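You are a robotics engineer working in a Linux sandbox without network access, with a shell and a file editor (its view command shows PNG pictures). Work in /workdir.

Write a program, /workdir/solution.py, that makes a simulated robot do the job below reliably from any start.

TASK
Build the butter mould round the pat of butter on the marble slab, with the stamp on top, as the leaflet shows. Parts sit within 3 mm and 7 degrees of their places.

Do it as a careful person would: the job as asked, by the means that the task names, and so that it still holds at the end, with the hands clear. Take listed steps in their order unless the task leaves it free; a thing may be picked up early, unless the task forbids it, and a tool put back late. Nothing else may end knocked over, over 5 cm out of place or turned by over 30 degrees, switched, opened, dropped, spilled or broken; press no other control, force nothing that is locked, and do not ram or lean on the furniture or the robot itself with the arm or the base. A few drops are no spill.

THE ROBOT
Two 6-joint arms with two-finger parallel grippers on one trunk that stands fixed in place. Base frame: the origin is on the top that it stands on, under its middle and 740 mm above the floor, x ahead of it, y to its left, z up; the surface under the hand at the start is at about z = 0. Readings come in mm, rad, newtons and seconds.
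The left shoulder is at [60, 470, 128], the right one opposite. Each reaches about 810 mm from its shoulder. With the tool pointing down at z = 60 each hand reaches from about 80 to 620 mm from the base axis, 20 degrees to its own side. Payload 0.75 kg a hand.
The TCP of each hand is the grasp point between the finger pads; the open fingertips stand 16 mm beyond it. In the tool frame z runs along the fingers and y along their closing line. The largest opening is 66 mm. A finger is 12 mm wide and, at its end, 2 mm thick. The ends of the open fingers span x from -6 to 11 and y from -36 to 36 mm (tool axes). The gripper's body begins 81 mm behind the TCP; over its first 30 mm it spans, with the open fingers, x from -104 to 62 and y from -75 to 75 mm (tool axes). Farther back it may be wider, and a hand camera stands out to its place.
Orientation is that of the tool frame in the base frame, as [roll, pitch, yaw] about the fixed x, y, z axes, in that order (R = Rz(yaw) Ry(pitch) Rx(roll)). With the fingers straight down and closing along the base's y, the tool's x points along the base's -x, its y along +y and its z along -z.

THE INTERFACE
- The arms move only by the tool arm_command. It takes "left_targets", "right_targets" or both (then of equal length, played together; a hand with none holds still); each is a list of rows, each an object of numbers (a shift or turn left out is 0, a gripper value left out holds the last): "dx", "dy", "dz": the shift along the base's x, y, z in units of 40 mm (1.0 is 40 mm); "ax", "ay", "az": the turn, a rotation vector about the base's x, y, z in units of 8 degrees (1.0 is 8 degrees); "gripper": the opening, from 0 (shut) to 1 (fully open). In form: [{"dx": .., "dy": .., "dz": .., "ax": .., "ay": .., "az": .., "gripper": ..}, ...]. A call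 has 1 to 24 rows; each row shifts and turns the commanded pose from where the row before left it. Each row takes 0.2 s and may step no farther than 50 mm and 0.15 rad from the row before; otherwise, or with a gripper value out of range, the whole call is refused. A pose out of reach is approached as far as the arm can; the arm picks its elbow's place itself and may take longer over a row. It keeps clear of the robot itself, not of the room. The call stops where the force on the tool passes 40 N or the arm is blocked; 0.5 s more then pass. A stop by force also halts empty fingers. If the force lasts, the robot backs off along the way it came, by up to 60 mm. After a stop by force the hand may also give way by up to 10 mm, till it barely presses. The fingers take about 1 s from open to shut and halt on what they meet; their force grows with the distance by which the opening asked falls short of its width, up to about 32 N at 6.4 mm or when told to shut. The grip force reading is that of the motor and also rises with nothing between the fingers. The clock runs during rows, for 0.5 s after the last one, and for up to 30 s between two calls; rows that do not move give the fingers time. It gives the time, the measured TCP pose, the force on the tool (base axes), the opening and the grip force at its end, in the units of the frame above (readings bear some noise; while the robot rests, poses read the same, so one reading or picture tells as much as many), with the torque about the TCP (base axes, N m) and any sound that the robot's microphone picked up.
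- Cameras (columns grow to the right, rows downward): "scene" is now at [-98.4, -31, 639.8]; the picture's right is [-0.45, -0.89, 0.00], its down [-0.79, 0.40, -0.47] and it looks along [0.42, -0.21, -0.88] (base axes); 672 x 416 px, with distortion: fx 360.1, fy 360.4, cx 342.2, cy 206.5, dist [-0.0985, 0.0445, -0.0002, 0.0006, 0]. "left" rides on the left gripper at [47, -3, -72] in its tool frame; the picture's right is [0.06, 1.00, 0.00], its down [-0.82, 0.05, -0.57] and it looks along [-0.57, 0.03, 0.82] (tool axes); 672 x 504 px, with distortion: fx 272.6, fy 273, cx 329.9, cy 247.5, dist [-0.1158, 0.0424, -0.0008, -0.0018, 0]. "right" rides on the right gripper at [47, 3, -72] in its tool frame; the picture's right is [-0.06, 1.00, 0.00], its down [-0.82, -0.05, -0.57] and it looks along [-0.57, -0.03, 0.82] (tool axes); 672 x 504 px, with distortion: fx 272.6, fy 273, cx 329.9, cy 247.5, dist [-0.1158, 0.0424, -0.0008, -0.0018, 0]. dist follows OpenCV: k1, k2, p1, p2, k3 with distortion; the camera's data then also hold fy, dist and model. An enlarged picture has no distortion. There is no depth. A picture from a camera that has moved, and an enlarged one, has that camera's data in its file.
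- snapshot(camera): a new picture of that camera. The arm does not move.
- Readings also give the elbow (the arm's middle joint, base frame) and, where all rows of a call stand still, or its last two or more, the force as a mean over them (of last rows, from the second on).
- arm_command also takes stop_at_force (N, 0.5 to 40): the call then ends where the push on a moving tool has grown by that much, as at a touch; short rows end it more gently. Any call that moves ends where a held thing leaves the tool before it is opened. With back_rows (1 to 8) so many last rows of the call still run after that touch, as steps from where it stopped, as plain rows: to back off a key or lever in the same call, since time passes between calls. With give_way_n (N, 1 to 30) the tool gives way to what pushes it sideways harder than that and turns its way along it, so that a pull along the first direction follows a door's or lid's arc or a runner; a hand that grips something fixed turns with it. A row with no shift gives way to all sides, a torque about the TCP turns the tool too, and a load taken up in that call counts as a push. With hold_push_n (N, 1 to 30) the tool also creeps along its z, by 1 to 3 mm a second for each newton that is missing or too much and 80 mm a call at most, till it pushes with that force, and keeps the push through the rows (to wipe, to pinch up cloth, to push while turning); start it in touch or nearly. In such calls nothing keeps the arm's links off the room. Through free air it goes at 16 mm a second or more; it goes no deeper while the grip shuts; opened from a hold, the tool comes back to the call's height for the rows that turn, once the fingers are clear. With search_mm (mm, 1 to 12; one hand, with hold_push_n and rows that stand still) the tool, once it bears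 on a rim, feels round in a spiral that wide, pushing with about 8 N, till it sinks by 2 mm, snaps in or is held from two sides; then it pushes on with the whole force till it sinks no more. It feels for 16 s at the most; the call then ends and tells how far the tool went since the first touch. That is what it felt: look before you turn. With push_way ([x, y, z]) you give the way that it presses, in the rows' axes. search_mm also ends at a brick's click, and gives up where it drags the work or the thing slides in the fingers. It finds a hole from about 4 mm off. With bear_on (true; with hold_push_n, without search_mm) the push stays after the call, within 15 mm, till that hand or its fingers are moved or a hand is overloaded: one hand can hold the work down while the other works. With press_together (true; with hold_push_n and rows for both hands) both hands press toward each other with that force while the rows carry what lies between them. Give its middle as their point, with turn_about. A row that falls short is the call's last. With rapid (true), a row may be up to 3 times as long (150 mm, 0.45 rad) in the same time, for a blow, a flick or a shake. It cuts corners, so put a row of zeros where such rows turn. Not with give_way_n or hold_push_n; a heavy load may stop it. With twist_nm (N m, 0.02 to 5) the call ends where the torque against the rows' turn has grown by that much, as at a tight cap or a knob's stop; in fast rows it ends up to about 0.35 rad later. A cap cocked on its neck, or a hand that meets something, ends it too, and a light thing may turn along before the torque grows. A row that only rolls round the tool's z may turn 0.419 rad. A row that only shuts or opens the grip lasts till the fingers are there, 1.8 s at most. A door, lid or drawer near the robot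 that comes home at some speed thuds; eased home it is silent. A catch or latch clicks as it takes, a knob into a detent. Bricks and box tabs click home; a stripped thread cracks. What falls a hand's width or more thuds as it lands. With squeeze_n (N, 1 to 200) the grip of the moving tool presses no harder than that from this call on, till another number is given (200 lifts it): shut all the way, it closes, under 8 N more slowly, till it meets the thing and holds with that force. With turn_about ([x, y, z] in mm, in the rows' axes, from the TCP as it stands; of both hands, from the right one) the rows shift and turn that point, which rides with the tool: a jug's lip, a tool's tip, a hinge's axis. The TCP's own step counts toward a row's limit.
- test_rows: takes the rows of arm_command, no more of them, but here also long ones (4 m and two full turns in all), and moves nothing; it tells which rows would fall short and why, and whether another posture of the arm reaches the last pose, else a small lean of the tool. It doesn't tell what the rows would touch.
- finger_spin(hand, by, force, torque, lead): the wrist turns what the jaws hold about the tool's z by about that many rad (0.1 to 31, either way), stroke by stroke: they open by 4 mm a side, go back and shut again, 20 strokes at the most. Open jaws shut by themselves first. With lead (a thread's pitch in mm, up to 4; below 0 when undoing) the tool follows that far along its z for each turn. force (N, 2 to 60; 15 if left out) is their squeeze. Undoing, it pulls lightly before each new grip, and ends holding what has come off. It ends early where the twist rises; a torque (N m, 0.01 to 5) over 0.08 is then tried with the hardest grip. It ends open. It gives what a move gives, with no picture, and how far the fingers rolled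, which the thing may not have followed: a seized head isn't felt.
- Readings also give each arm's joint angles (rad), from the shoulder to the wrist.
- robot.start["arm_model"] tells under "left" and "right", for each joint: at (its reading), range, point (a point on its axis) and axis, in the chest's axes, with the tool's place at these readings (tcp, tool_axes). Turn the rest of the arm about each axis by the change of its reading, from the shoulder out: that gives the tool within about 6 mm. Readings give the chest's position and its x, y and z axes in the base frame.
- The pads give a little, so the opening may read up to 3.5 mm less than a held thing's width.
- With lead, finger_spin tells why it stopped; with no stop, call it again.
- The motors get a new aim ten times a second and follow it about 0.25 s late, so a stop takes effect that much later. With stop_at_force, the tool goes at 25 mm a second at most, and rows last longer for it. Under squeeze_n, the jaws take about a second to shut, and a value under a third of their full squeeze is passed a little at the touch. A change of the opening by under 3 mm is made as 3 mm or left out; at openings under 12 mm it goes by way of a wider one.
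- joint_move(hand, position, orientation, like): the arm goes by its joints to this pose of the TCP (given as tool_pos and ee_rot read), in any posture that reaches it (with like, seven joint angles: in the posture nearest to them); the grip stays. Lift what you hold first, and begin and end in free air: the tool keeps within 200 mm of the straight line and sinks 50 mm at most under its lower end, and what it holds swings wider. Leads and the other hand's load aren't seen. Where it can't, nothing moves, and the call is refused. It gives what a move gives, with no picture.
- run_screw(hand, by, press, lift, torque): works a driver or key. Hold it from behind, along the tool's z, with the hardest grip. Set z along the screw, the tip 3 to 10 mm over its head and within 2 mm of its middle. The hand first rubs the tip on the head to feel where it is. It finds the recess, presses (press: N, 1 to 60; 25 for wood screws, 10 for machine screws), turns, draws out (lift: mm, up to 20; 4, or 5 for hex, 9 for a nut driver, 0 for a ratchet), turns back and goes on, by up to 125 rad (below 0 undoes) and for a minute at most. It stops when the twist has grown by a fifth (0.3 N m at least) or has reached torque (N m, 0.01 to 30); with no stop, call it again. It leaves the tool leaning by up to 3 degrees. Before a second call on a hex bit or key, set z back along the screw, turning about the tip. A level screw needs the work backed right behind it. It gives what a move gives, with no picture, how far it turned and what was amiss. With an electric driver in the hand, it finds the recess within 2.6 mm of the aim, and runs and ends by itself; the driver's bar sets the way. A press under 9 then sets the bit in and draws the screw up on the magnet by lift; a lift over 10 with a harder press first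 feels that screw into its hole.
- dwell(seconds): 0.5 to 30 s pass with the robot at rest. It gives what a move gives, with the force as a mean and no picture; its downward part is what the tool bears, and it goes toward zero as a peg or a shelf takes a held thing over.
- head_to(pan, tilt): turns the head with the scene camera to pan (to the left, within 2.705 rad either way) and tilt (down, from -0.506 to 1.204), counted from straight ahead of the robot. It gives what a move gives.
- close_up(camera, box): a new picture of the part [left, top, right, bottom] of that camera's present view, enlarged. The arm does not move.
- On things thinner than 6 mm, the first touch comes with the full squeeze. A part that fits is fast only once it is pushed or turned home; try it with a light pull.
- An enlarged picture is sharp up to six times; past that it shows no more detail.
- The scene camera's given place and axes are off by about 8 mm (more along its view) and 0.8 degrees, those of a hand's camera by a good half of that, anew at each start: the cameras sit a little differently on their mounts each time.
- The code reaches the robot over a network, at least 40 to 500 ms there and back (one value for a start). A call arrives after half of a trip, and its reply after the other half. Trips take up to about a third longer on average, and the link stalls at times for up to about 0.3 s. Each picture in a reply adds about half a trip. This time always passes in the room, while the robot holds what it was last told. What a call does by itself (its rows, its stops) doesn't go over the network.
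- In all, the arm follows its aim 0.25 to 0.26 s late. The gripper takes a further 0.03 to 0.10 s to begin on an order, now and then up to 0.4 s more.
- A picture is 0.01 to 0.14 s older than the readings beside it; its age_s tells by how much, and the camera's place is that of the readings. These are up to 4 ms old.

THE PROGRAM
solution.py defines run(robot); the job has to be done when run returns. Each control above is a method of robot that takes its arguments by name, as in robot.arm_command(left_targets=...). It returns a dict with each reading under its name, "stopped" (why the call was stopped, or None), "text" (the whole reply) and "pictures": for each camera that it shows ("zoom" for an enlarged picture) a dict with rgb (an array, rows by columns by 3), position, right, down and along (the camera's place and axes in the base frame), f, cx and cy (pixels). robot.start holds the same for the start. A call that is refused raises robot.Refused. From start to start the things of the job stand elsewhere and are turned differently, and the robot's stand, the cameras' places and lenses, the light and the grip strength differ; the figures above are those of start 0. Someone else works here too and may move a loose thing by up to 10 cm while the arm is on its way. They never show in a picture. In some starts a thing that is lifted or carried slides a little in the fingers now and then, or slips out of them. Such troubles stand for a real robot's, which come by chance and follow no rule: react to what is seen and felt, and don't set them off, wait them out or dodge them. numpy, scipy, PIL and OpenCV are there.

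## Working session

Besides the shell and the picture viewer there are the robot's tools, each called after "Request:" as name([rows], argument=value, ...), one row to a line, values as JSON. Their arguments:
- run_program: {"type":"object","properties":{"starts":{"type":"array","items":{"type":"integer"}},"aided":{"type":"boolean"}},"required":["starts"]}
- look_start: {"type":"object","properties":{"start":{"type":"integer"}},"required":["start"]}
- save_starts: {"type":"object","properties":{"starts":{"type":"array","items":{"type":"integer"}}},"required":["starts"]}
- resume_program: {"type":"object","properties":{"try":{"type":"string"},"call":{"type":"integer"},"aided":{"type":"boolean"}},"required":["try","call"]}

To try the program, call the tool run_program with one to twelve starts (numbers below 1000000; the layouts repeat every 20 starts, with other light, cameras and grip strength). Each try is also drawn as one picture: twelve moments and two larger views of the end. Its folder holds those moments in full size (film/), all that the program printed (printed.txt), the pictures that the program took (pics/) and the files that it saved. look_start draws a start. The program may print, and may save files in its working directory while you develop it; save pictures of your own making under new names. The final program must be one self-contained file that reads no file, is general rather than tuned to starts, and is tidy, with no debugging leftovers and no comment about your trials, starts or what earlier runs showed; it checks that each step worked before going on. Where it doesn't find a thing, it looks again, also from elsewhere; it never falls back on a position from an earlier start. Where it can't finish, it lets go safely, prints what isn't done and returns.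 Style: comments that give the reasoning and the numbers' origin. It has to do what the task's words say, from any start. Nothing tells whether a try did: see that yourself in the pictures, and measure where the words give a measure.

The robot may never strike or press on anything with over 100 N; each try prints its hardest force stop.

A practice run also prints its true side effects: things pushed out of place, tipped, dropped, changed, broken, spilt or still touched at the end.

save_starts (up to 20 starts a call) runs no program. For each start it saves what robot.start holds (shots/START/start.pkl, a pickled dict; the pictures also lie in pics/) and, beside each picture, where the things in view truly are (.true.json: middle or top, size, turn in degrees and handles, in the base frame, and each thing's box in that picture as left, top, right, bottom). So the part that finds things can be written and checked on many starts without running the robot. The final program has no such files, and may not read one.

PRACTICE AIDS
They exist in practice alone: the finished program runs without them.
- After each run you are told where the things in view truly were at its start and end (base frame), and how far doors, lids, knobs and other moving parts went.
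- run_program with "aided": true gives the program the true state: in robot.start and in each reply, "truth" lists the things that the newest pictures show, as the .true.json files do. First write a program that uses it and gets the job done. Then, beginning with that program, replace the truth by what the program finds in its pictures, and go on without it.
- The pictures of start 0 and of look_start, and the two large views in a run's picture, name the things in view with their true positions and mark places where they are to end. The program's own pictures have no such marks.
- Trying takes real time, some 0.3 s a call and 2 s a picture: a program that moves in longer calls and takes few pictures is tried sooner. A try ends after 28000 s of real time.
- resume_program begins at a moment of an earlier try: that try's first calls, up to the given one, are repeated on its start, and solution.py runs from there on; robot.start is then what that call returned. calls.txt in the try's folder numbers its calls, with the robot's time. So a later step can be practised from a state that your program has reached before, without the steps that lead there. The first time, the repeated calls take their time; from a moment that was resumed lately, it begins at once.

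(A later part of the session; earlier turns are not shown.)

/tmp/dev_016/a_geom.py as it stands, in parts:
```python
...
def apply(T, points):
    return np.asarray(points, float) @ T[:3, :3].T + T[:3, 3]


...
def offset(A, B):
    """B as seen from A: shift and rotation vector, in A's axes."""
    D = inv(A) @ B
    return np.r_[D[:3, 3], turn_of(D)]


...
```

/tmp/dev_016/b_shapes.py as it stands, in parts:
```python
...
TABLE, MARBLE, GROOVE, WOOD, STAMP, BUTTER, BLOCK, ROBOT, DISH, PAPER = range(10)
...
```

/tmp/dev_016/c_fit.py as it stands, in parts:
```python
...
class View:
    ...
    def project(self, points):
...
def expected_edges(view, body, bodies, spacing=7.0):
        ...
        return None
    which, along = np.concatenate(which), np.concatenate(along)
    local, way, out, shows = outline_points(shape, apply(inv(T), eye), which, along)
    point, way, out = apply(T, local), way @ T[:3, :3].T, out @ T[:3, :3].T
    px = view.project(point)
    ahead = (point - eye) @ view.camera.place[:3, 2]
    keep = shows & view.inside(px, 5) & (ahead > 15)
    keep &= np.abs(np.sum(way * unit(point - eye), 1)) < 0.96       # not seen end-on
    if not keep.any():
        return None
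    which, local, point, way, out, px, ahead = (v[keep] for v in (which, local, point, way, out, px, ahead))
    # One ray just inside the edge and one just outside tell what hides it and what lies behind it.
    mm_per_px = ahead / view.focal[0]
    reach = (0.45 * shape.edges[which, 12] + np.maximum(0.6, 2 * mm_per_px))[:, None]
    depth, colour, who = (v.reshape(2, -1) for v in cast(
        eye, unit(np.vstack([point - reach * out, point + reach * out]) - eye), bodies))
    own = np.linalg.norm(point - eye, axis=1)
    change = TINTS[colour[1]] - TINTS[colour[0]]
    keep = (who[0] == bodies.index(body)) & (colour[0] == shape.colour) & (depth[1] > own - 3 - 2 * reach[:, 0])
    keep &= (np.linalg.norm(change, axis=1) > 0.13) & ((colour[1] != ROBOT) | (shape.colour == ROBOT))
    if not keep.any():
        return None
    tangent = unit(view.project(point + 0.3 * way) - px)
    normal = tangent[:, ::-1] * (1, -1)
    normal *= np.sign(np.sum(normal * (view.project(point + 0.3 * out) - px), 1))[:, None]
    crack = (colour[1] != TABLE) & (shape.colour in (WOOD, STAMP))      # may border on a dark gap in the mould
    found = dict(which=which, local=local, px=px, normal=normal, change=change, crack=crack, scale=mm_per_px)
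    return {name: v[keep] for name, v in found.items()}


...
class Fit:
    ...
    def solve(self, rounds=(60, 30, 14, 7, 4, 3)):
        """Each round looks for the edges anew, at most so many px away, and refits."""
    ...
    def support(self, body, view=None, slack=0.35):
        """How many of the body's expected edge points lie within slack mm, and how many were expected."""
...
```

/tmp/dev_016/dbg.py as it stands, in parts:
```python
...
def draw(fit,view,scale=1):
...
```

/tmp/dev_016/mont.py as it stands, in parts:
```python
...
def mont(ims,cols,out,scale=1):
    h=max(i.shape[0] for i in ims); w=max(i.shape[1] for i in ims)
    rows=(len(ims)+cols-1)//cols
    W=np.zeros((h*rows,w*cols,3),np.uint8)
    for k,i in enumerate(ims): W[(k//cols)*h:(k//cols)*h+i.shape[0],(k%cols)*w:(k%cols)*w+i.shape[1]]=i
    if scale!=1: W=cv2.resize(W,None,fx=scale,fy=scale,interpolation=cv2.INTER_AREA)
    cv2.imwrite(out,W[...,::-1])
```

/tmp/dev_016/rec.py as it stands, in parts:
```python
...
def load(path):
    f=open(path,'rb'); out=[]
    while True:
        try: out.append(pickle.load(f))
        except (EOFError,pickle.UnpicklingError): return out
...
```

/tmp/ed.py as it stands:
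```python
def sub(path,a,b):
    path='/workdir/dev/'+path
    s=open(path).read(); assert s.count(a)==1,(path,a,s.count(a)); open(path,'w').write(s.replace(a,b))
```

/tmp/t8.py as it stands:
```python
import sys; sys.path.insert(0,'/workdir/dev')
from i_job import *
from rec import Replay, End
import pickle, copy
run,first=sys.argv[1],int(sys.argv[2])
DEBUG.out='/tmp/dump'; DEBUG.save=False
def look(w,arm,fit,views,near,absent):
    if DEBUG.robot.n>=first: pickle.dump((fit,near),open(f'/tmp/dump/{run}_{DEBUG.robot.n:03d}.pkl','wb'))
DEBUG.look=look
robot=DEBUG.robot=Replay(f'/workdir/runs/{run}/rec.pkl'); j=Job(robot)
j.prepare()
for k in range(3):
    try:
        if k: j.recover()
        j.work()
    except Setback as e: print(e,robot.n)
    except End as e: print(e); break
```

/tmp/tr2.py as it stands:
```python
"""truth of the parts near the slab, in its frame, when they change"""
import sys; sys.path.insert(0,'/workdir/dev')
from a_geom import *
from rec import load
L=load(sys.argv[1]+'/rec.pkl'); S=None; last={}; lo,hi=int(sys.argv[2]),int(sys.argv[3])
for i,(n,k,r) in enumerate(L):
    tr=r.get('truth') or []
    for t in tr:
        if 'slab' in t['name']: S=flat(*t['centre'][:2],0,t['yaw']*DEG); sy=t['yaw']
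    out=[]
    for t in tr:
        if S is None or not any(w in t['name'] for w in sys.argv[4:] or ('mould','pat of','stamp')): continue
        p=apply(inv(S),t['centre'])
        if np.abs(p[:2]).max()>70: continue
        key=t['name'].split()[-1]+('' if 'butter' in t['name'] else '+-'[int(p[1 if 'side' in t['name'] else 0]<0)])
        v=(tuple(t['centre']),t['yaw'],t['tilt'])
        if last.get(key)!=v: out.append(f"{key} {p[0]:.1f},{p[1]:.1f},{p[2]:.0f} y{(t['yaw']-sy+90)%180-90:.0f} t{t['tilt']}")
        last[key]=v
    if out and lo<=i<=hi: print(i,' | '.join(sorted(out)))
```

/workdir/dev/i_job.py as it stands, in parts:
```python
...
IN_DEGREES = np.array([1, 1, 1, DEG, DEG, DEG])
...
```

```bash
cd /workdir; grep -v "look \|TRUTH\|  move\|route" runs/017_start10/log.txt | cut -c1-130 | sed -n '9,$p' | sed 's/\(\.[0-9][0-9]\)[0-9]*/\1/g' | grep -v steer | head -70; python3 /tmp/tr2.py runs/017_start10 300 400 | head -50
```

```text
[13] PLAN pat of butter left 5.1 True [365.05 -50.71  24.  ]
[28] gripped 43.3 3.8
[31] in hand [-1.69  0.79 -0.04 -0.01 -0.24  0.01]
[46] down [ 0.14  0.02  0.12  0.19 -0.05  0.19] [ 2.3 -1.6  5.7]
[50] PUT pat of butter [-0.11 -0.21  0.11 -0.36  0.06  0.35]
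[50] PLAN long side right 0.6 True [342.49 -30.09  14.04]
[62] gripped 9.9 32.9
[65] in hand [ 0.35  0.11 -0.2   0.17 -0.25 -0.3 ]
[79] entry [-2.5  -1.33 15.03 -3.03  4.93 -0.3 ] 0.75 [1.2 3.3 4.4]
[79] AGAIN
[90] entry [-2.73 -1.57 15.52 -2.84  5.32  0.03] 0.67 [-0.8  0.7  4. ]
[90] AGAIN
[101] entry [-2.43 -2.11 15.27 -3.19  5.09 -0.29] 0.70 [-0.9 -0.3  4. ]
[101] AGAIN
[111] entry [-3.46 -2.9  15.18 -3.08  5.09 -0.25] 0.78 [2.4 4.5 5.2]
[111] AGAIN
[121] entry [-1.67 -3.02 14.71 -3.04  4.64 -0.42] 0.74 [0.6 2.4 5.1]
[121] AGAIN
[124] SETBACK the long side does not go in
[128] fit slab(130, 145) pat of butter(55, 55)
[129] fit long block(48, 65) long side(73, 73)
[130] fit small block(102, 108) short end(47, 47) short end(66, 66)
[131] fit stamp(100, 103)
[131] notches [92.37  3.88]
[131] PLAN long side right 0.5 True [342.58 -30.07  14.08]
[144] entry [ 3.66  0.51 10.09 -2.09 -6.26  0.58] 7.08 [0.4 1.1 2.1]
[148] entry [-0.55  0.91  3.47  0.42 -3.32  0.06] 10.19 [ 3.9  7.4 -0.2]
[151] seat -1.5 [-0.2   0.46  0.02 -0.45  0.02  0.03] [2.8 4.  1.4] 9.9
[155] PUT long side [-0.92  0.02 -0.05 -0.29 -0.02  0.02]
[155] PLAN long side right 0.8 True [387.56 -71.16  14.14]
[167] gripped 9.9 33.3
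[170] in hand [-1.98 -0.01  0.2   0.06 -0.19  0.31]
[185] entry [-0.47  0.48 11.22 -2.54  3.77 -0.31] 3.22 [0.8 0.6 1.5]
[189] entry [ 0.67  0.1   2.09 -0.23  1.87 -0.02] 10.01 [3.4 5.9 1.4]
[192] seat -1.5 [ 0.21 -0.01  0.34 -0.05 -0.32  0.01] [5.3 6.4 1.1] 9.9
[196] PUT long side [ 0.88  0.15 -0.06 -0.09  0.03 -0.06]
[196] PLAN short end right 0.4 True [334.46 -83.87  24.09]
[207] gripped 6.9 33.2
[210] in hand [ 0.4   0.08 -0.96 -0.   -0.41 -0.12]
[221] entry [-0.09 -1.55 49.39 -6.37 -0.48  0.83] 5.74 [3.1 2.6 8.9]
[224] entry [-0.35 -2.6  47.69 -7.2   0.25  0.2 ] 7.83 [-0.2 -1.9  8.1]
[224] AGAIN
[236] entry [ 0.48  1.04 52.5  -6.38  0.07  0.27] 2.63 [ 2.3  1.8 -0.3]
[239] entry [ 0.39  1.18 44.83 -1.68 -0.08 -0.11] 8.00 [-2.4 -3.2  0.2]
[242] seat 25 [-0.09 -0.2  25.76  0.    0.01  0.55] [1.1 0.4 2.3] 6.9
[245] seat -1 [0.57 0.73 0.32 0.44 0.11 0.35] [0.1 1.9 6.6] 6.9
[249] PUT short end [ 1.31 -0.54  0.04  0.01  0.01  0.62]
[249] PLAN short end left 1.2 True [395.25 -17.41  24.29]
[267] gripped 6.9 32.8
[270] in hand [-0.42 -0.    1.12  0.47 -0.22  0.11]
[280] entry [-0.07  0.54 51.11 -6.33  0.02  0.03] 3.99 [ 5.8 -8.8 -0.4]
[283] entry [ 0.39  1.21 44.12 -1.02  0.02  0.26] 8.38 [-4.2  6.9 -1.5]
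[286] seat 25 [-0.28 -2.18 29.66 -1.07  0.16  0.14] [-0.1 -0.5  1. ] 6.9
[289] seat -1 [-0.03  0.48  0.91 -0.41  0.34  0.26] [-0.4  0.   1.8] 6.9
[293] PUT short end [-0.18 -0.21 -0.07  0.15  0.01 -0.15]
[293] PLAN stamp right 0.4 True [364.86 -50.59  60.21]
[309] gripped 26.3 33.5
[312] in hand [ 0.17  0.06 -0.2   0.37  0.55  0.04]
[323] entry [ 1.29 -1.38 30.08 -0.21  4.88  0.09] 3.32 [5.  7.2 0.7]
[326] entry [ 0.94 -1.14 23.95 -0.25  1.95  0.74] 7.40 [-2.5 -3.9 -0.2]
[336] entry [-0.14  0.31  9.71 -5.03  0.44  1.17] 8.38 [1.2 0.5 2.2]
[339] entry [-4.23 -1.63 12.76 -0.6   4.03  2.16] 3.45 [-3.6 -5.  -1.7]
[339] AGAIN
[349] entry [ 1.12 -1.56 12.83 -5.17  1.61 -0.18] 5.33 [-0.5  0.7  2.6]
[352] entry [ 1.47 -0.52 10.73 -0.9  -1.97 -0.67] 5.64 [-4.8 -6.6 -1.3]
[367] SETBACK the stamp does not get to where it should
[371] fit slab(58, 59) long side(35, 35) long side(33, 33) short end(15, 15) short end(9, 11) pat of butter(20, 20)
[372] fit long block(102, 120)
[373] fit small block(93, 124)
[373] PLAN stamp right 0.2 True [364.84 -50.44  60.29]
313 stamp -26.9,-0.5,148 y0 t1
314 stamp 6.5,3.3,145 y1 t1
317 stamp -0.7,0.7,126 y0 t4
320 stamp -1.4,1.5,117 y0 t3
321 end- -46.0,-0.5,57 y0 t1 | side+ -1.1,30.5,45 y0 t0 | stamp -4.2,1.6,118 y0 t4
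324 stamp -2.8,1.5,112 y0 t1
326 stamp -2.1,0.8,112 y0 t1
327 stamp -0.0,-1.4,112 y0 t7
330 stamp -0.8,-2.1,111 y-1 t7
333 end+ 44.6,0.6,57 y0 t1 | end- -45.3,0.2,57 y0 t0 | stamp 0.6,-2.1,102 y-1 t7
334 end+ 44.6,0.6,57 y0 t0 | end- -46.0,-0.5,57 y0 t0 | side- -1.1,-31.1,45 y0 t2 | stamp -0.1,-2.8,98 y-1 t6
336 end- -46.0,-0.5,57 y0 t1
337 end+ 44.6,0.6,57 y0 t1 | side- -0.4,-31.8,45 y0 t3 | stamp -0.1,-2.8,98 y-2 t3
340 end+ 44.6,0.6,57 y0 t0 | end- -45.3,0.2,57 y0 t0 | side- -1.0,-29.7,45 y0 t0 | stamp 0.6,-2.1,108 y-2 t3
343 end+ 44.6,0.6,57 y0 t1 | side+ -0.3,31.1,45 y0 t0 | stamp 0.6,-3.6,109 y-3 t7
345 stamp 1.3,-2.9,109 y-3 t7
346 end+ 46.7,1.2,58 y-2 t2 | end- -43.9,0.1,60 y-1 t2 | side+ 1.8,30.4,47 y0 t2 | side- 0.4,-29.7,46 y0 t1 | stamp 3.5,-2.2,107 y-3 t7
347 end+ 46.0,0.5,57 y-1 t1 | end- -43.9,0.1,58 y-1 t0 | side+ 1.8,30.4,45 y0 t1 | side- 0.3,-31.1,45 y0 t3 | stamp 2.0,-3.6,98 y-2 t6
349 side+ 1.1,31.1,45 y0 t0
350 end+ 46.7,-0.2,58 y-1 t1 | end- -43.9,-1.3,58 y-1 t1 | side+ 1.8,30.4,46 y0 t1 | side- 0.3,-32.6,45 y0 t5 | stamp 2.7,-4.3,95 y-2 t3
352 end- -43.9,-1.3,59 y-1 t2
353 butter 0.7,0.7,42 y1 t0 | end+ 46.0,0.5,57 y-1 t1 | end- -43.9,0.1,58 y-1 t1 | side+ 1.1,31.1,45 y0 t0 | stamp 2.0,-3.6,89 y-1 t1
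354 end- -43.9,0.1,57 y-1 t1 | side- 1.0,-31.9,45 y0 t5 | stamp 2.0,-3.6,88 y-1 t1
355 end+ 46.0,0.5,57 y-1 t0 | end- -43.9,0.1,57 y-1 t0 | side- 1.1,-30.5,45 y0 t2 | stamp 2.1,-0.8,90 y-1 t1
356 end+ 46.0,0.5,57 y-1 t1 | end- -43.2,-0.6,58 y-1 t2 | side+ 1.8,30.4,46 y0 t1
359 butter 0.7,0.7,41 y1 t0 | stamp 2.8,-1.5,86 y-1 t0
361 end- -43.9,-1.3,58 y-1 t2
362 end+ 46.7,1.2,57 y-1 t1 | stamp 2.1,-0.8,87 y-1 t0
363 end+ 47.4,0.5,57 y-1 t1 | end- -42.5,-1.3,59 y0 t2 | side+ 1.8,30.4,47 y0 t1 | side- 1.7,-31.2,46 y0 t2 | stamp 3.5,-0.8,86 y-1 t0
364 end+ 47.4,0.5,58 y-1 t2 | end- -42.5,-1.3,60 y0 t3 | side+ 1.8,30.4,47 y0 t2
365 butter 1.4,-0.0,41 y1 t0 | end- -42.5,-1.3,61 y0 t3 | side+ 1.8,30.4,48 y0 t2 | side- 1.7,-31.2,47 y0 t2
366 side- 2.5,-30.5,47 y0 t2
367 end+ 47.4,0.5,58 y-1 t3 | side+ 1.8,30.4,48 y0 t3
368 butter 1.4,-0.0,42 y1 t0 | end+ 46.0,0.5,57 y0 t0 | end- -43.9,0.1,57 y0 t0 | side+ 1.1,31.1,45 y0 t0 | side- 1.8,-29.8,45 y0 t0 | stamp 5.7,-0.2,152 y-1 t0
374 stamp 2.2,2.0,134 y-1 t3
377 stamp 1.5,2.8,123 y-1 t6
378 stamp 2.1,0.6,123 y-1 t6
381 stamp 0.7,-0.7,125 y0 t4
384 stamp 0.7,-0.7,118 y0 t5
385 end- -43.9,0.1,57 y0 t1 | stamp -2.9,-1.3,116 y0 t5
388 end+ 44.6,0.6,57 y0 t0 | end- -46.0,-0.5,57 y0 t1 | side+ -1.1,30.5,45 y0 t0 | side- -0.4,-30.4,45 y0 t0 | stamp -1.5,-1.4,110 y-1 t1
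391 stamp -0.0,-1.4,111 y-1 t7
394 end- -45.3,0.2,57 y0 t0 | stamp 0.6,-2.1,100 y-1 t6
395 end- -45.3,0.2,57 y0 t1 | side- -0.4,-31.8,45 y0 t3 | stamp 0.5,-5.0,98 y-1 t6
396 end+ 44.6,0.6,57 y0 t1
398 side+ -0.3,31.1,45 y0 t0 | side- -0.4,-31.8,45 y0 t4 | stamp 0.6,-3.6,95 y-2 t3
```

```bash
cd /workdir; grep "gripped\|in hand" runs/017_start8/log.txt; python3 - <<'E'
import sys; sys.path.insert(0,'/workdir/dev')
from rec import load
import numpy as np
L=load('/workdir/runs/017_start8/rec.pkl')
for i in (114,115,116):
    n,k,r=L[i]; print(i,n,len(k.get('right_targets',[])),[round(x.get('dz',0)*40,1) for x in k.get('right_targets',[])][:12],r['right_tool_pos'],r['right_width'],r['right_grip_force'],r['stopped'],[t for t in r.get('truth',[]) if 'side' in t['name']])
print(L[115][2]['text'][:1200])
E
ls runs/017_start8/pics | tail -30 | tr '\n' ' '
```

```text
[24] gripped 43.6 2.4
[27] in hand [ 0.57 -0.02 -1.04 -0.13  1.32 -0.01]
[63] gripped 10.2 22.1
[66] in hand [ 2.25 -0.14 -0.27 -0.93 -0.23 -0.31]
[114] gripped 10.0 21.9
114 arm_command 4 [6.0, 0, 0, 0] [317.1, -272.9, 72.3] 10.0 21.9 None [{'name': 'long mould side', 'centre': [316.0, -278.0, 39.0], 'size': [128.0, 11.0, 62.0], 'yaw': -126.0, 'tilt': 0, 'foot_top_z': [8.0, 70.0]}, {'name': 'long mould side', 'centre': [363.0, -76.0, 45.0], 'size': [128.0, 11.0, 62.0], 'yaw': -89.0, 'tilt': 0, 'foot_top_z': [14.0, 76.0]}]
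115 arm_command 9 [13.4, 7.4, 7.4, 7.4, 4.9, 2.7, 1.5, 0.8, 0.5] [317.8, -272.6, 112.0] 0.0 16.9 stopped in row 8 (right hand): the held thing left the tool; the commanded pose is now the measured one [{'name': 'long mould side', 'centre': [316.0, -277.0, 39.0], 'size': [128.0, 11.0, 62.0], 'yaw': -127.0, 'tilt': 1, 'foot_top_z': [8.0, 70.0]}, {'name': 'long mould side', 'centre': [363.0, -76.0, 45.0], 'size': [128.0, 11.0, 62.0], 'yaw': -89.0, 'tilt': 0, 'foot_top_z': [14.0, 76.0]}]
116 arm_command 13 [13.4, 7.2, 7.2, 7.2, 7.2, 7.2, 7.2, 7.2, 4.7, 2.6, 1.5, 0.8] [318.3, -272.1, 179.1] 0.0 17.2 None [{'name': 'long mould side', 'centre': [316.0, -276.0, 39.0], 'size': [128.0, 11.0, 62.0], 'yaw': -127.0, 'tilt': 0, 'foot_top_z': [8.0, 70.0]}, {'name': 'long mould side', 'centre': [363.0, -76.0, 45.0], 'size': [128.0, 11.0, 62.0], 'yaw': -89.0, 'tilt': 0, 'foot_top_z': [14.0, 76.0]}]
t: 139.2
left_tool_pos: [288.8, 400.6, 236.5]
left_ee_rot: [3.065, 0.053, 2.78]
left_force: [0.8, 0.4, -0.1]
left_wrist_torque: [0.01, 0.01, 0.01]
left_width: 57.6
left_grip_force: 0.0
left_joint angles: [0.36, -0.433, 0.0, 1.97, -0.077, 1.552, -0.002]
left_elbow: [-7.2, 494.9, 424.8]
right_tool_pos: [317.8, -272.6, 112.0]
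right_ee_rot: [-3.103, -0.087, -2.217]
right_force: [-1.9, -2.1, -0.6]
right_wrist_torque: [0.09, -0.14, 0.0]
right_width: 0.0
right_grip_force: 16.9
right_joint angles: [0.689, 0.012, 0.0, 1.957, -0.061, 1.25, -0.218]
right_elbow: [108.9, -430.1, 426.9]
right joints allow a turn about the tool's z of: [3.142, -2.793]
chest position: [-0.1, 0.3, 128.2]
chest axes: [[1.0, 0.0, 0.0], [0.0, 1.0, 0.0], [0.0, 0.0, 1.0]]
head pan, tilt: [-0.002, 1.08]
stopped in row 8 (right hand): the held thing left the tool; the commanded pose is now the measured one
143_zoom.json 143_zoom.png 144_zoom.json 144_zoom.png 145_zoom.json 145_zoom.png 146_zoom.json 146_zoom.png 147_zoom.json 147_zoom.png 148_scene.json 148_scene.png 149_zoom.json 149_zoom.png 150_zoom.json 150_zoom.png 151_zoom.json 151_zoom.png 152_zoom.json 152_zoom.png 153_zoom.json 153_zoom.png 154_zoom.json 154_zoom.png 155_zoom.json 155_zoom.png 156_zoom.json 156_zoom.png 157_zoom.json 157_zoom.png 
```

```bash
cd /workdir; cp -r dev /tmp/dev_017; rm -f /tmp/dump/*; (timeout 550 python3 /tmp/t8.py 017_start12 280 &  timeout 550 python3 /tmp/t8.py 017_start10 310; wait); ls /tmp/dump | tr '\n' ' '
```

```text
not seen where expected: long side 395
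not found: stamp 401
not found: stamp 405
the long side does not go in 124
the stamp does not get to where it should 367
not seen where expected: stamp 400
017_start10_312.pkl 017_start10_316.pkl 017_start10_319.pkl 017_start10_323.pkl 017_start10_326.pkl 017_start10_329.pkl 017_start10_332.pkl 017_start10_336.pkl 017_start10_339.pkl 017_start10_342.pkl 017_start10_345.pkl 017_start10_349.pkl 017_start10_352.pkl 017_start10_358.pkl 017_start10_361.pkl 017_start10_367.pkl 017_start10_376.pkl 017_start10_380.pkl 017_start10_383.pkl 017_start10_387.pkl 017_start10_390.pkl 017_start10_393.pkl 017_start10_397.pkl 017_start10_400.pkl 017_start12_282.pkl 017_start12_285.pkl 017_start12_288.pkl 017_start12_292.pkl 017_start12_295.pkl 017_start12_298.pkl 017_start12_301.pkl 017_start12_305.pkl 017_start12_308.pkl 017_start12_313.pkl 017_start12_316.pkl 017_start12_322.pkl 017_start12_326.pkl 017_start12_330.pkl 017_start12_333.pkl 017_start12_339.pkl 017_start12_343.pkl 017_start12_350.pkl 017_start12_353.pkl 017_start12_359.pkl 017_start12_365.pkl 017_start12_368.pkl 017_start12_372.pkl 017_start12_379.pkl 017_start12_385.pkl 017_start12_391.pkl 017_start12_395.pkl log.txt 
```

```bash
cd /workdir/dev; python3 - <<'E'
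import sys; sys.path.insert(0,'/tmp')
from ed import sub
sub('c_fit.py','''    if not keep.any():
        return None
    tangent =''','''    if shape.colour == STAMP:       # among the boards its plate is in shade, and their edges would pass for its own
        keep &= (local[:, 2] > 20) | ~np.isin(colour[1], (WOOD, BUTTER))
    if not keep.any():
        return None
    tangent =''')
sub('c_fit.py',"(shape.colour in (WOOD, STAMP))      # may","(shape.colour == WOOD)      # may")
E
cat > /tmp/t12.py <<'E'
import sys; sys.path.insert(0,'/workdir/dev')
from i_job import *
from dbg import draw; from mont import mont
from rec import load
import pickle,glob
run=sys.argv[1]; L=load(f'/workdir/runs/{run}/rec.pkl'); grip=None; ims=[]
for f in sorted(glob.glob(f'/tmp/dump/{run}_*.pkl')):
    n=int(f[-7:-4]); fit,near=pickle.load(open(f,'rb'))
    st=next(b for b in fit.bodies if b.name=='stamp'); hand=st.on; st.leeway=HELD
    if grip is None: grip=g0=inv(hand.T)@st.T
    st.T=hand.T@grip
    fit.ties=[t if t.body is not st else st.tie() for t in fit.ties]
    fit.solve((30,18,10,6,4,3)); grip=inv(hand.T)@st.T
    tr=[t for i in range(n-3,n+1) for t in (L[i][2].get('truth') or []) if 'stamp' in t['name']][-1]
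    sl=next(b for b in fit.bodies if b.name=='slab')
    ts=[t for i in range(0,n+1) for t in (L[i][2].get('truth') or []) if 'slab' in t['name']][-1]
    err=(apply(st.T,(0,0,28))-apply(sl.T,(0,0,12)))-(np.array(tr['centre'])-ts['centre'])
    print(n,'err',err.round(1),'tilt %.1f/%d'%(np.arccos(st.T[2,2])/DEG,tr['tilt']),'grip',(offset(g0,grip)/IN_DEGREES).round(1),[fit.support(st,v,.5) for v in fit.views])
    if n in map(int,sys.argv[2:]): ims+=[draw(fit,v) for v in fit.views]
if ims: mont(ims,2,'/tmp/m.jpg',0.8)
E
python3 /tmp/t12.py 017_start12 313 343 | head -22; python3 /tmp/t12.py 017_start10
```

```text
282 err [ 2.7 -0.9  1.2] tilt 0.3/0 grip [0.  0.  0.1 0.1 0.  0.1] [(63, 63), (73, 76)]
285 err [-0.2 -1.4 -0.6] tilt 1.7/3 grip [ 0.2 -0.   0.  -0.1 -0.2  0.5] [(26, 26), (9, 10)]
288 err [-0.1 -1.9 -0.1] tilt 4.4/3 grip [0.3 0.  0.2 0.2 0.1 0.3] [(25, 25), (3, 4)]
292 err [-0.2 -1.7 -0.3] tilt 5.0/3 grip [ 0.   0.8  0.3  1.2  0.4 -0.1] [(29, 33), (0, 4)]
295 err [-0.4 -1.6 -0.5] tilt 2.9/2 grip [ 0.1  0.9  0.4  1.4  0.4 -0.4] [(24, 26), (0, 5)]
298 err [ 0.1 -1.3 -0.2] tilt 5.4/8 grip [ 0.5  0.6  0.5  1.1  0.  -0.4] [(10, 10), (0, 5)]
301 err [-0.6 -1.9 -0.4] tilt 5.5/7 grip [ 0.7  0.4  0.5  0.9 -0.3 -0.4] [(10, 10), (0, 0)]
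305 err [-0.  -2.2 -0.2] tilt 5.7/7 grip [ 1.2  0.1  0.6  0.6 -0.7 -0.3] [(9, 11), (0, 0)]
308 err [-0.4 -1.7  0.3] tilt 1.9/3 grip [ 1.4 -0.1  0.7  0.4 -1.  -0.3] [(10, 10), (0, 0)]
313 err [-0.9 -1.8 -0.1] tilt 0.2/1 grip [ 1.8 -0.3  0.9  0.2 -1.4 -0.3] [(6, 11), (0, 7)]
316 err [-0.8 -2.  -0.4] tilt 2.7/4 grip [ 1.9 -0.3  0.8  0.1 -1.4 -0.3] [(5, 22), (0, 0)]
322 err [-0.5 -2.6  0.3] tilt 3.1/3 grip [ 2.7 -0.8  1.1 -0.6 -2.  -0.6] [(6, 16), (0, 8)]
326 err [-1.7 -2.3 -0.3] tilt 3.9/2 grip [ 2.6 -0.8  1.1 -0.5 -1.9 -0.6] [(5, 11), (0, 0)]
330 err [-1.2 -2.5 -0.7] tilt 5.0/0 grip [ 2.2 -0.5  1.5 -0.5 -1.8 -0.7] [(2, 11), (0, 0)]
333 err [-1.5 -1.8 -0.7] tilt 6.8/2 grip [ 2.  -0.5  1.4 -0.3 -1.7 -0.7] [(5, 11), (0, 0)]
339 err [-2.4 -2.7 -2.5] tilt 9.5/0 grip [ 1.2 -0.   2.1 -0.3 -1.6 -0.7] [(3, 11), (0, 7)]
343 err [-1.8 -0.8 -2.7] tilt 7.8/0 grip [ 0.8  0.2  2.5 -0.2 -1.5 -0.7] [(5, 11), (0, 0)]
350 err [ -2.8  -0.4 -12.4] tilt 8.0/0 grip [ 0.8  0.2  2.5 -0.2 -1.5 -0.7] [(0, 10), (0, 0)]
353 err [ -3.4  -1.1 -13.2] tilt 8.5/0 grip [ 0.8  0.2  2.5 -0.2 -1.5 -0.7] [(0, 10), (0, 0)]
359 err [ -3.3  -1.3 -16.7] tilt 10.2/0 grip [ 0.8  0.2  2.5 -0.2 -1.5 -0.7] [(0, 9), (0, 0)]
365 err [ -3.7  -1.3 -17.3] tilt 10.7/1 grip [ 0.8  0.2  2.5 -0.2 -1.5 -0.7] [(0, 9), (0, 0)]
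368 err [ -2.8  -1.2 -17.9] tilt 10.1/0 grip [ 0.8  0.3  2.5 -0.2 -1.5 -0.7] [(2, 9), (0, 0)]
312 err [ 0.5 -1.   1.4] tilt 1.1/0 grip [-0.   0.   0.1  0.   0.1 -0. ] [(44, 62), (49, 50)]
316 err [-0.8 -0.8  0.6] tilt 1.6/1 grip [0.9 0.5 1.7 0.5 0.8 0.5] [(40, 46), (23, 24)]
319 err [-0.8 -1.2  0.4] tilt 6.5/4 grip [0.3 0.7 1.8 1.  1.9 1.2] [(10, 12), (17, 17)]
323 err [-0.7 -1.1 -0. ] tilt 5.9/4 grip [0.4 0.6 1.9 0.9 2.1 1.6] [(12, 14), (9, 10)]
326 err [-1.3 -1.1 -0. ] tilt 2.0/1 grip [0.6 0.5 2.  0.8 1.8 1.5] [(10, 10), (9, 10)]
329 err [-1.4 -1.5  0.6] tilt 6.2/7 grip [0.9 0.3 1.9 0.6 1.4 1.6] [(10, 10), (9, 9)]
332 err [-1.6 -1.3  0.2] tilt 6.2/7 grip [1.1 0.3 1.9 0.5 1.2 1.6] [(9, 10), (9, 9)]
336 err [-1.  -2.   0.6] tilt 5.9/6 grip [1.6 0.3 2.1 0.5 0.7 1.6] [(10, 11), (0, 0)]
339 err [-1.7 -1.5  0.2] tilt 2.6/3 grip [2.  0.2 2.2 0.5 0.3 1.6] [(9, 11), (0, 0)]
342 err [-1.5 -1.9  0.8] tilt 1.9/3 grip [1.  0.3 2.2 0.5 1.6 1.4] [(10, 10), (10, 11)]
345 err [-1.7 -2.1  0.3] tilt 7.1/7 grip [1.2 0.1 2.1 0.3 1.3 1.4] [(10, 10), (10, 10)]
349 err [-1.8 -1.7  1.3] tilt 7.0/6 grip [ 1.5 -0.1  2.2  0.4  1.2  1.3] [(6, 11), (0, 0)]
352 err [-1.9 -1.2  0.1] tilt 5.4/3 grip [ 2.  -0.2  2.   0.5  0.8  1.4] [(6, 11), (0, 0)]
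358 err [-1.7 -1.4 -0.2] tilt 3.2/1 grip [ 1.9 -0.3  1.6  0.5  0.6  1.3] [(2, 11), (1, 1)]
361 err [-2.7 -1.4 -1.1] tilt 2.6/0 grip [ 2.  -0.2  1.4  0.5  0.7  1.4] [(2, 11), (0, 1)]
367 err [-0.9 -0.4 -1.4] tilt 2.0/0 grip [ 1.9 -0.4  1.5  0.6  0.7  1.4] [(4, 11), (0, 1)]
376 err [-2.3 -1.6  1.8] tilt 4.7/3 grip [ 1.3 -0.4  3.5  0.4  2.4  1.6] [(28, 30), (13, 21)]
380 err [-1.5 -1.9  1. ] tilt 8.3/6 grip [0.9 0.9 3.3 1.6 2.7 2.5] [(13, 15), (17, 18)]
383 err [-1.2 -1.1  0.7] tilt 6.6/4 grip [0.4 1.2 3.3 2.  3.4 3. ] [(10, 14), (17, 18)]
387 err [-1.1 -1.3  0.6] tilt 7.0/5 grip [0.5 1.3 3.1 2.  3.  3.2] [(12, 14), (9, 12)]
390 err [-0.9 -0.9  0.4] tilt 2.8/1 grip [0.4 1.1 3.  1.8 3.1 3.1] [(10, 10), (9, 10)]
393 err [-1.6 -1.9  0.4] tilt 6.6/7 grip [1.  0.9 3.  1.5 2.3 3.2] [(11, 11), (9, 9)]
397 err [-1.7 -1.6  1.3] tilt 6.1/6 grip [1.2 0.8 3.  1.5 2.1 3.1] [(10, 11), (0, 0)]
400 err [-1.4 -1.4  1.2] tilt 2.3/3 grip [1.  0.9 3.  1.4 2.1 3.1] [(6, 11), (0, 0)]
```

```bash
cd /workdir/dev; cat > /tmp/t13.py <<'E'
import sys; sys.path.insert(0,'/workdir/dev')
from i_job import *
from dbg import draw; from mont import mont
import pickle
ims=[]
for f in sys.argv[1:]:
    fit,near=pickle.load(open(f'/tmp/dump/{f}.pkl','rb')); fit.solve((8,6,4,3))
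    st=next(b for b in fit.bodies if b.name=='stamp')
    v=fit.views[0]; c=v.project(apply(st.T,(0,0,35))).astype(int)*3
    im=draw(fit,v,3); ims.append(im[max(0,c[1]-330):c[1]+200,c[0]-270:c[0]+270])
    for vv,b,m in fit.seen:
        if b is st: print(f,vv.camera.name,[(int(w),round(float(l),1)) for w,l,ok in zip(m['which'],m['left']*m['scale'],m['found']) if w>=12 and ok])
mont(ims,3,'/tmp/m.jpg')
E
python3 /tmp/t13.py 017_start12_282 017_start12_285 017_start12_308 017_start10_312 017_start10_316 017_start10_336
```

```text
017_start12_282 right camera [(16, 0.1), (16, 0.0), (17, -0.0), (17, -0.0), (18, -0.1), (18, -0.1), (19, -0.0), (19, -0.0), (20, -0.0), (20, -0.0), (21, 0.0)]
017_start12_282 head camera []
017_start12_285 right camera [(16, 0.1), (16, 0.0), (17, -0.0), (17, -0.0), (18, -0.1), (18, -0.1), (19, 0.0), (19, 0.0), (20, 0.0), (20, 0.0)]
017_start12_285 head camera []
017_start12_308 right camera [(16, 0.0), (16, -0.0), (17, -0.0), (17, -0.0), (18, -0.0), (18, 0.5), (19, 0.1), (19, 0.0), (20, -0.1), (20, -0.0), (21, 0.0)]
017_start12_308 head camera []
017_start10_312 right camera [(17, 0.1), (17, 0.1), (18, -0.0), (18, -0.0), (19, -0.0), (19, -0.0), (20, -0.1), (20, -0.1), (21, -0.0), (21, 0.0), (22, 0.1), (22, 0.1)]
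017_start10_312 head camera [(25, -1.0)]
017_start10_316 right camera [(17, 0.1), (18, -0.1), (18, 0.2), (19, -0.2), (19, -0.2), (20, -0.2), (20, -0.2), (21, -0.1), (21, 0.0), (22, 0.0)]
017_start10_316 head camera [(14, -0.5)]
017_start10_336 right camera [(17, 0.0), (18, -0.2), (18, 0.9), (19, 0.0), (19, -0.0), (20, 0.0), (20, 0.0), (21, -0.0), (21, 0.4), (22, 0.0)]
017_start10_336 head camera [(14, -1.8)]
```

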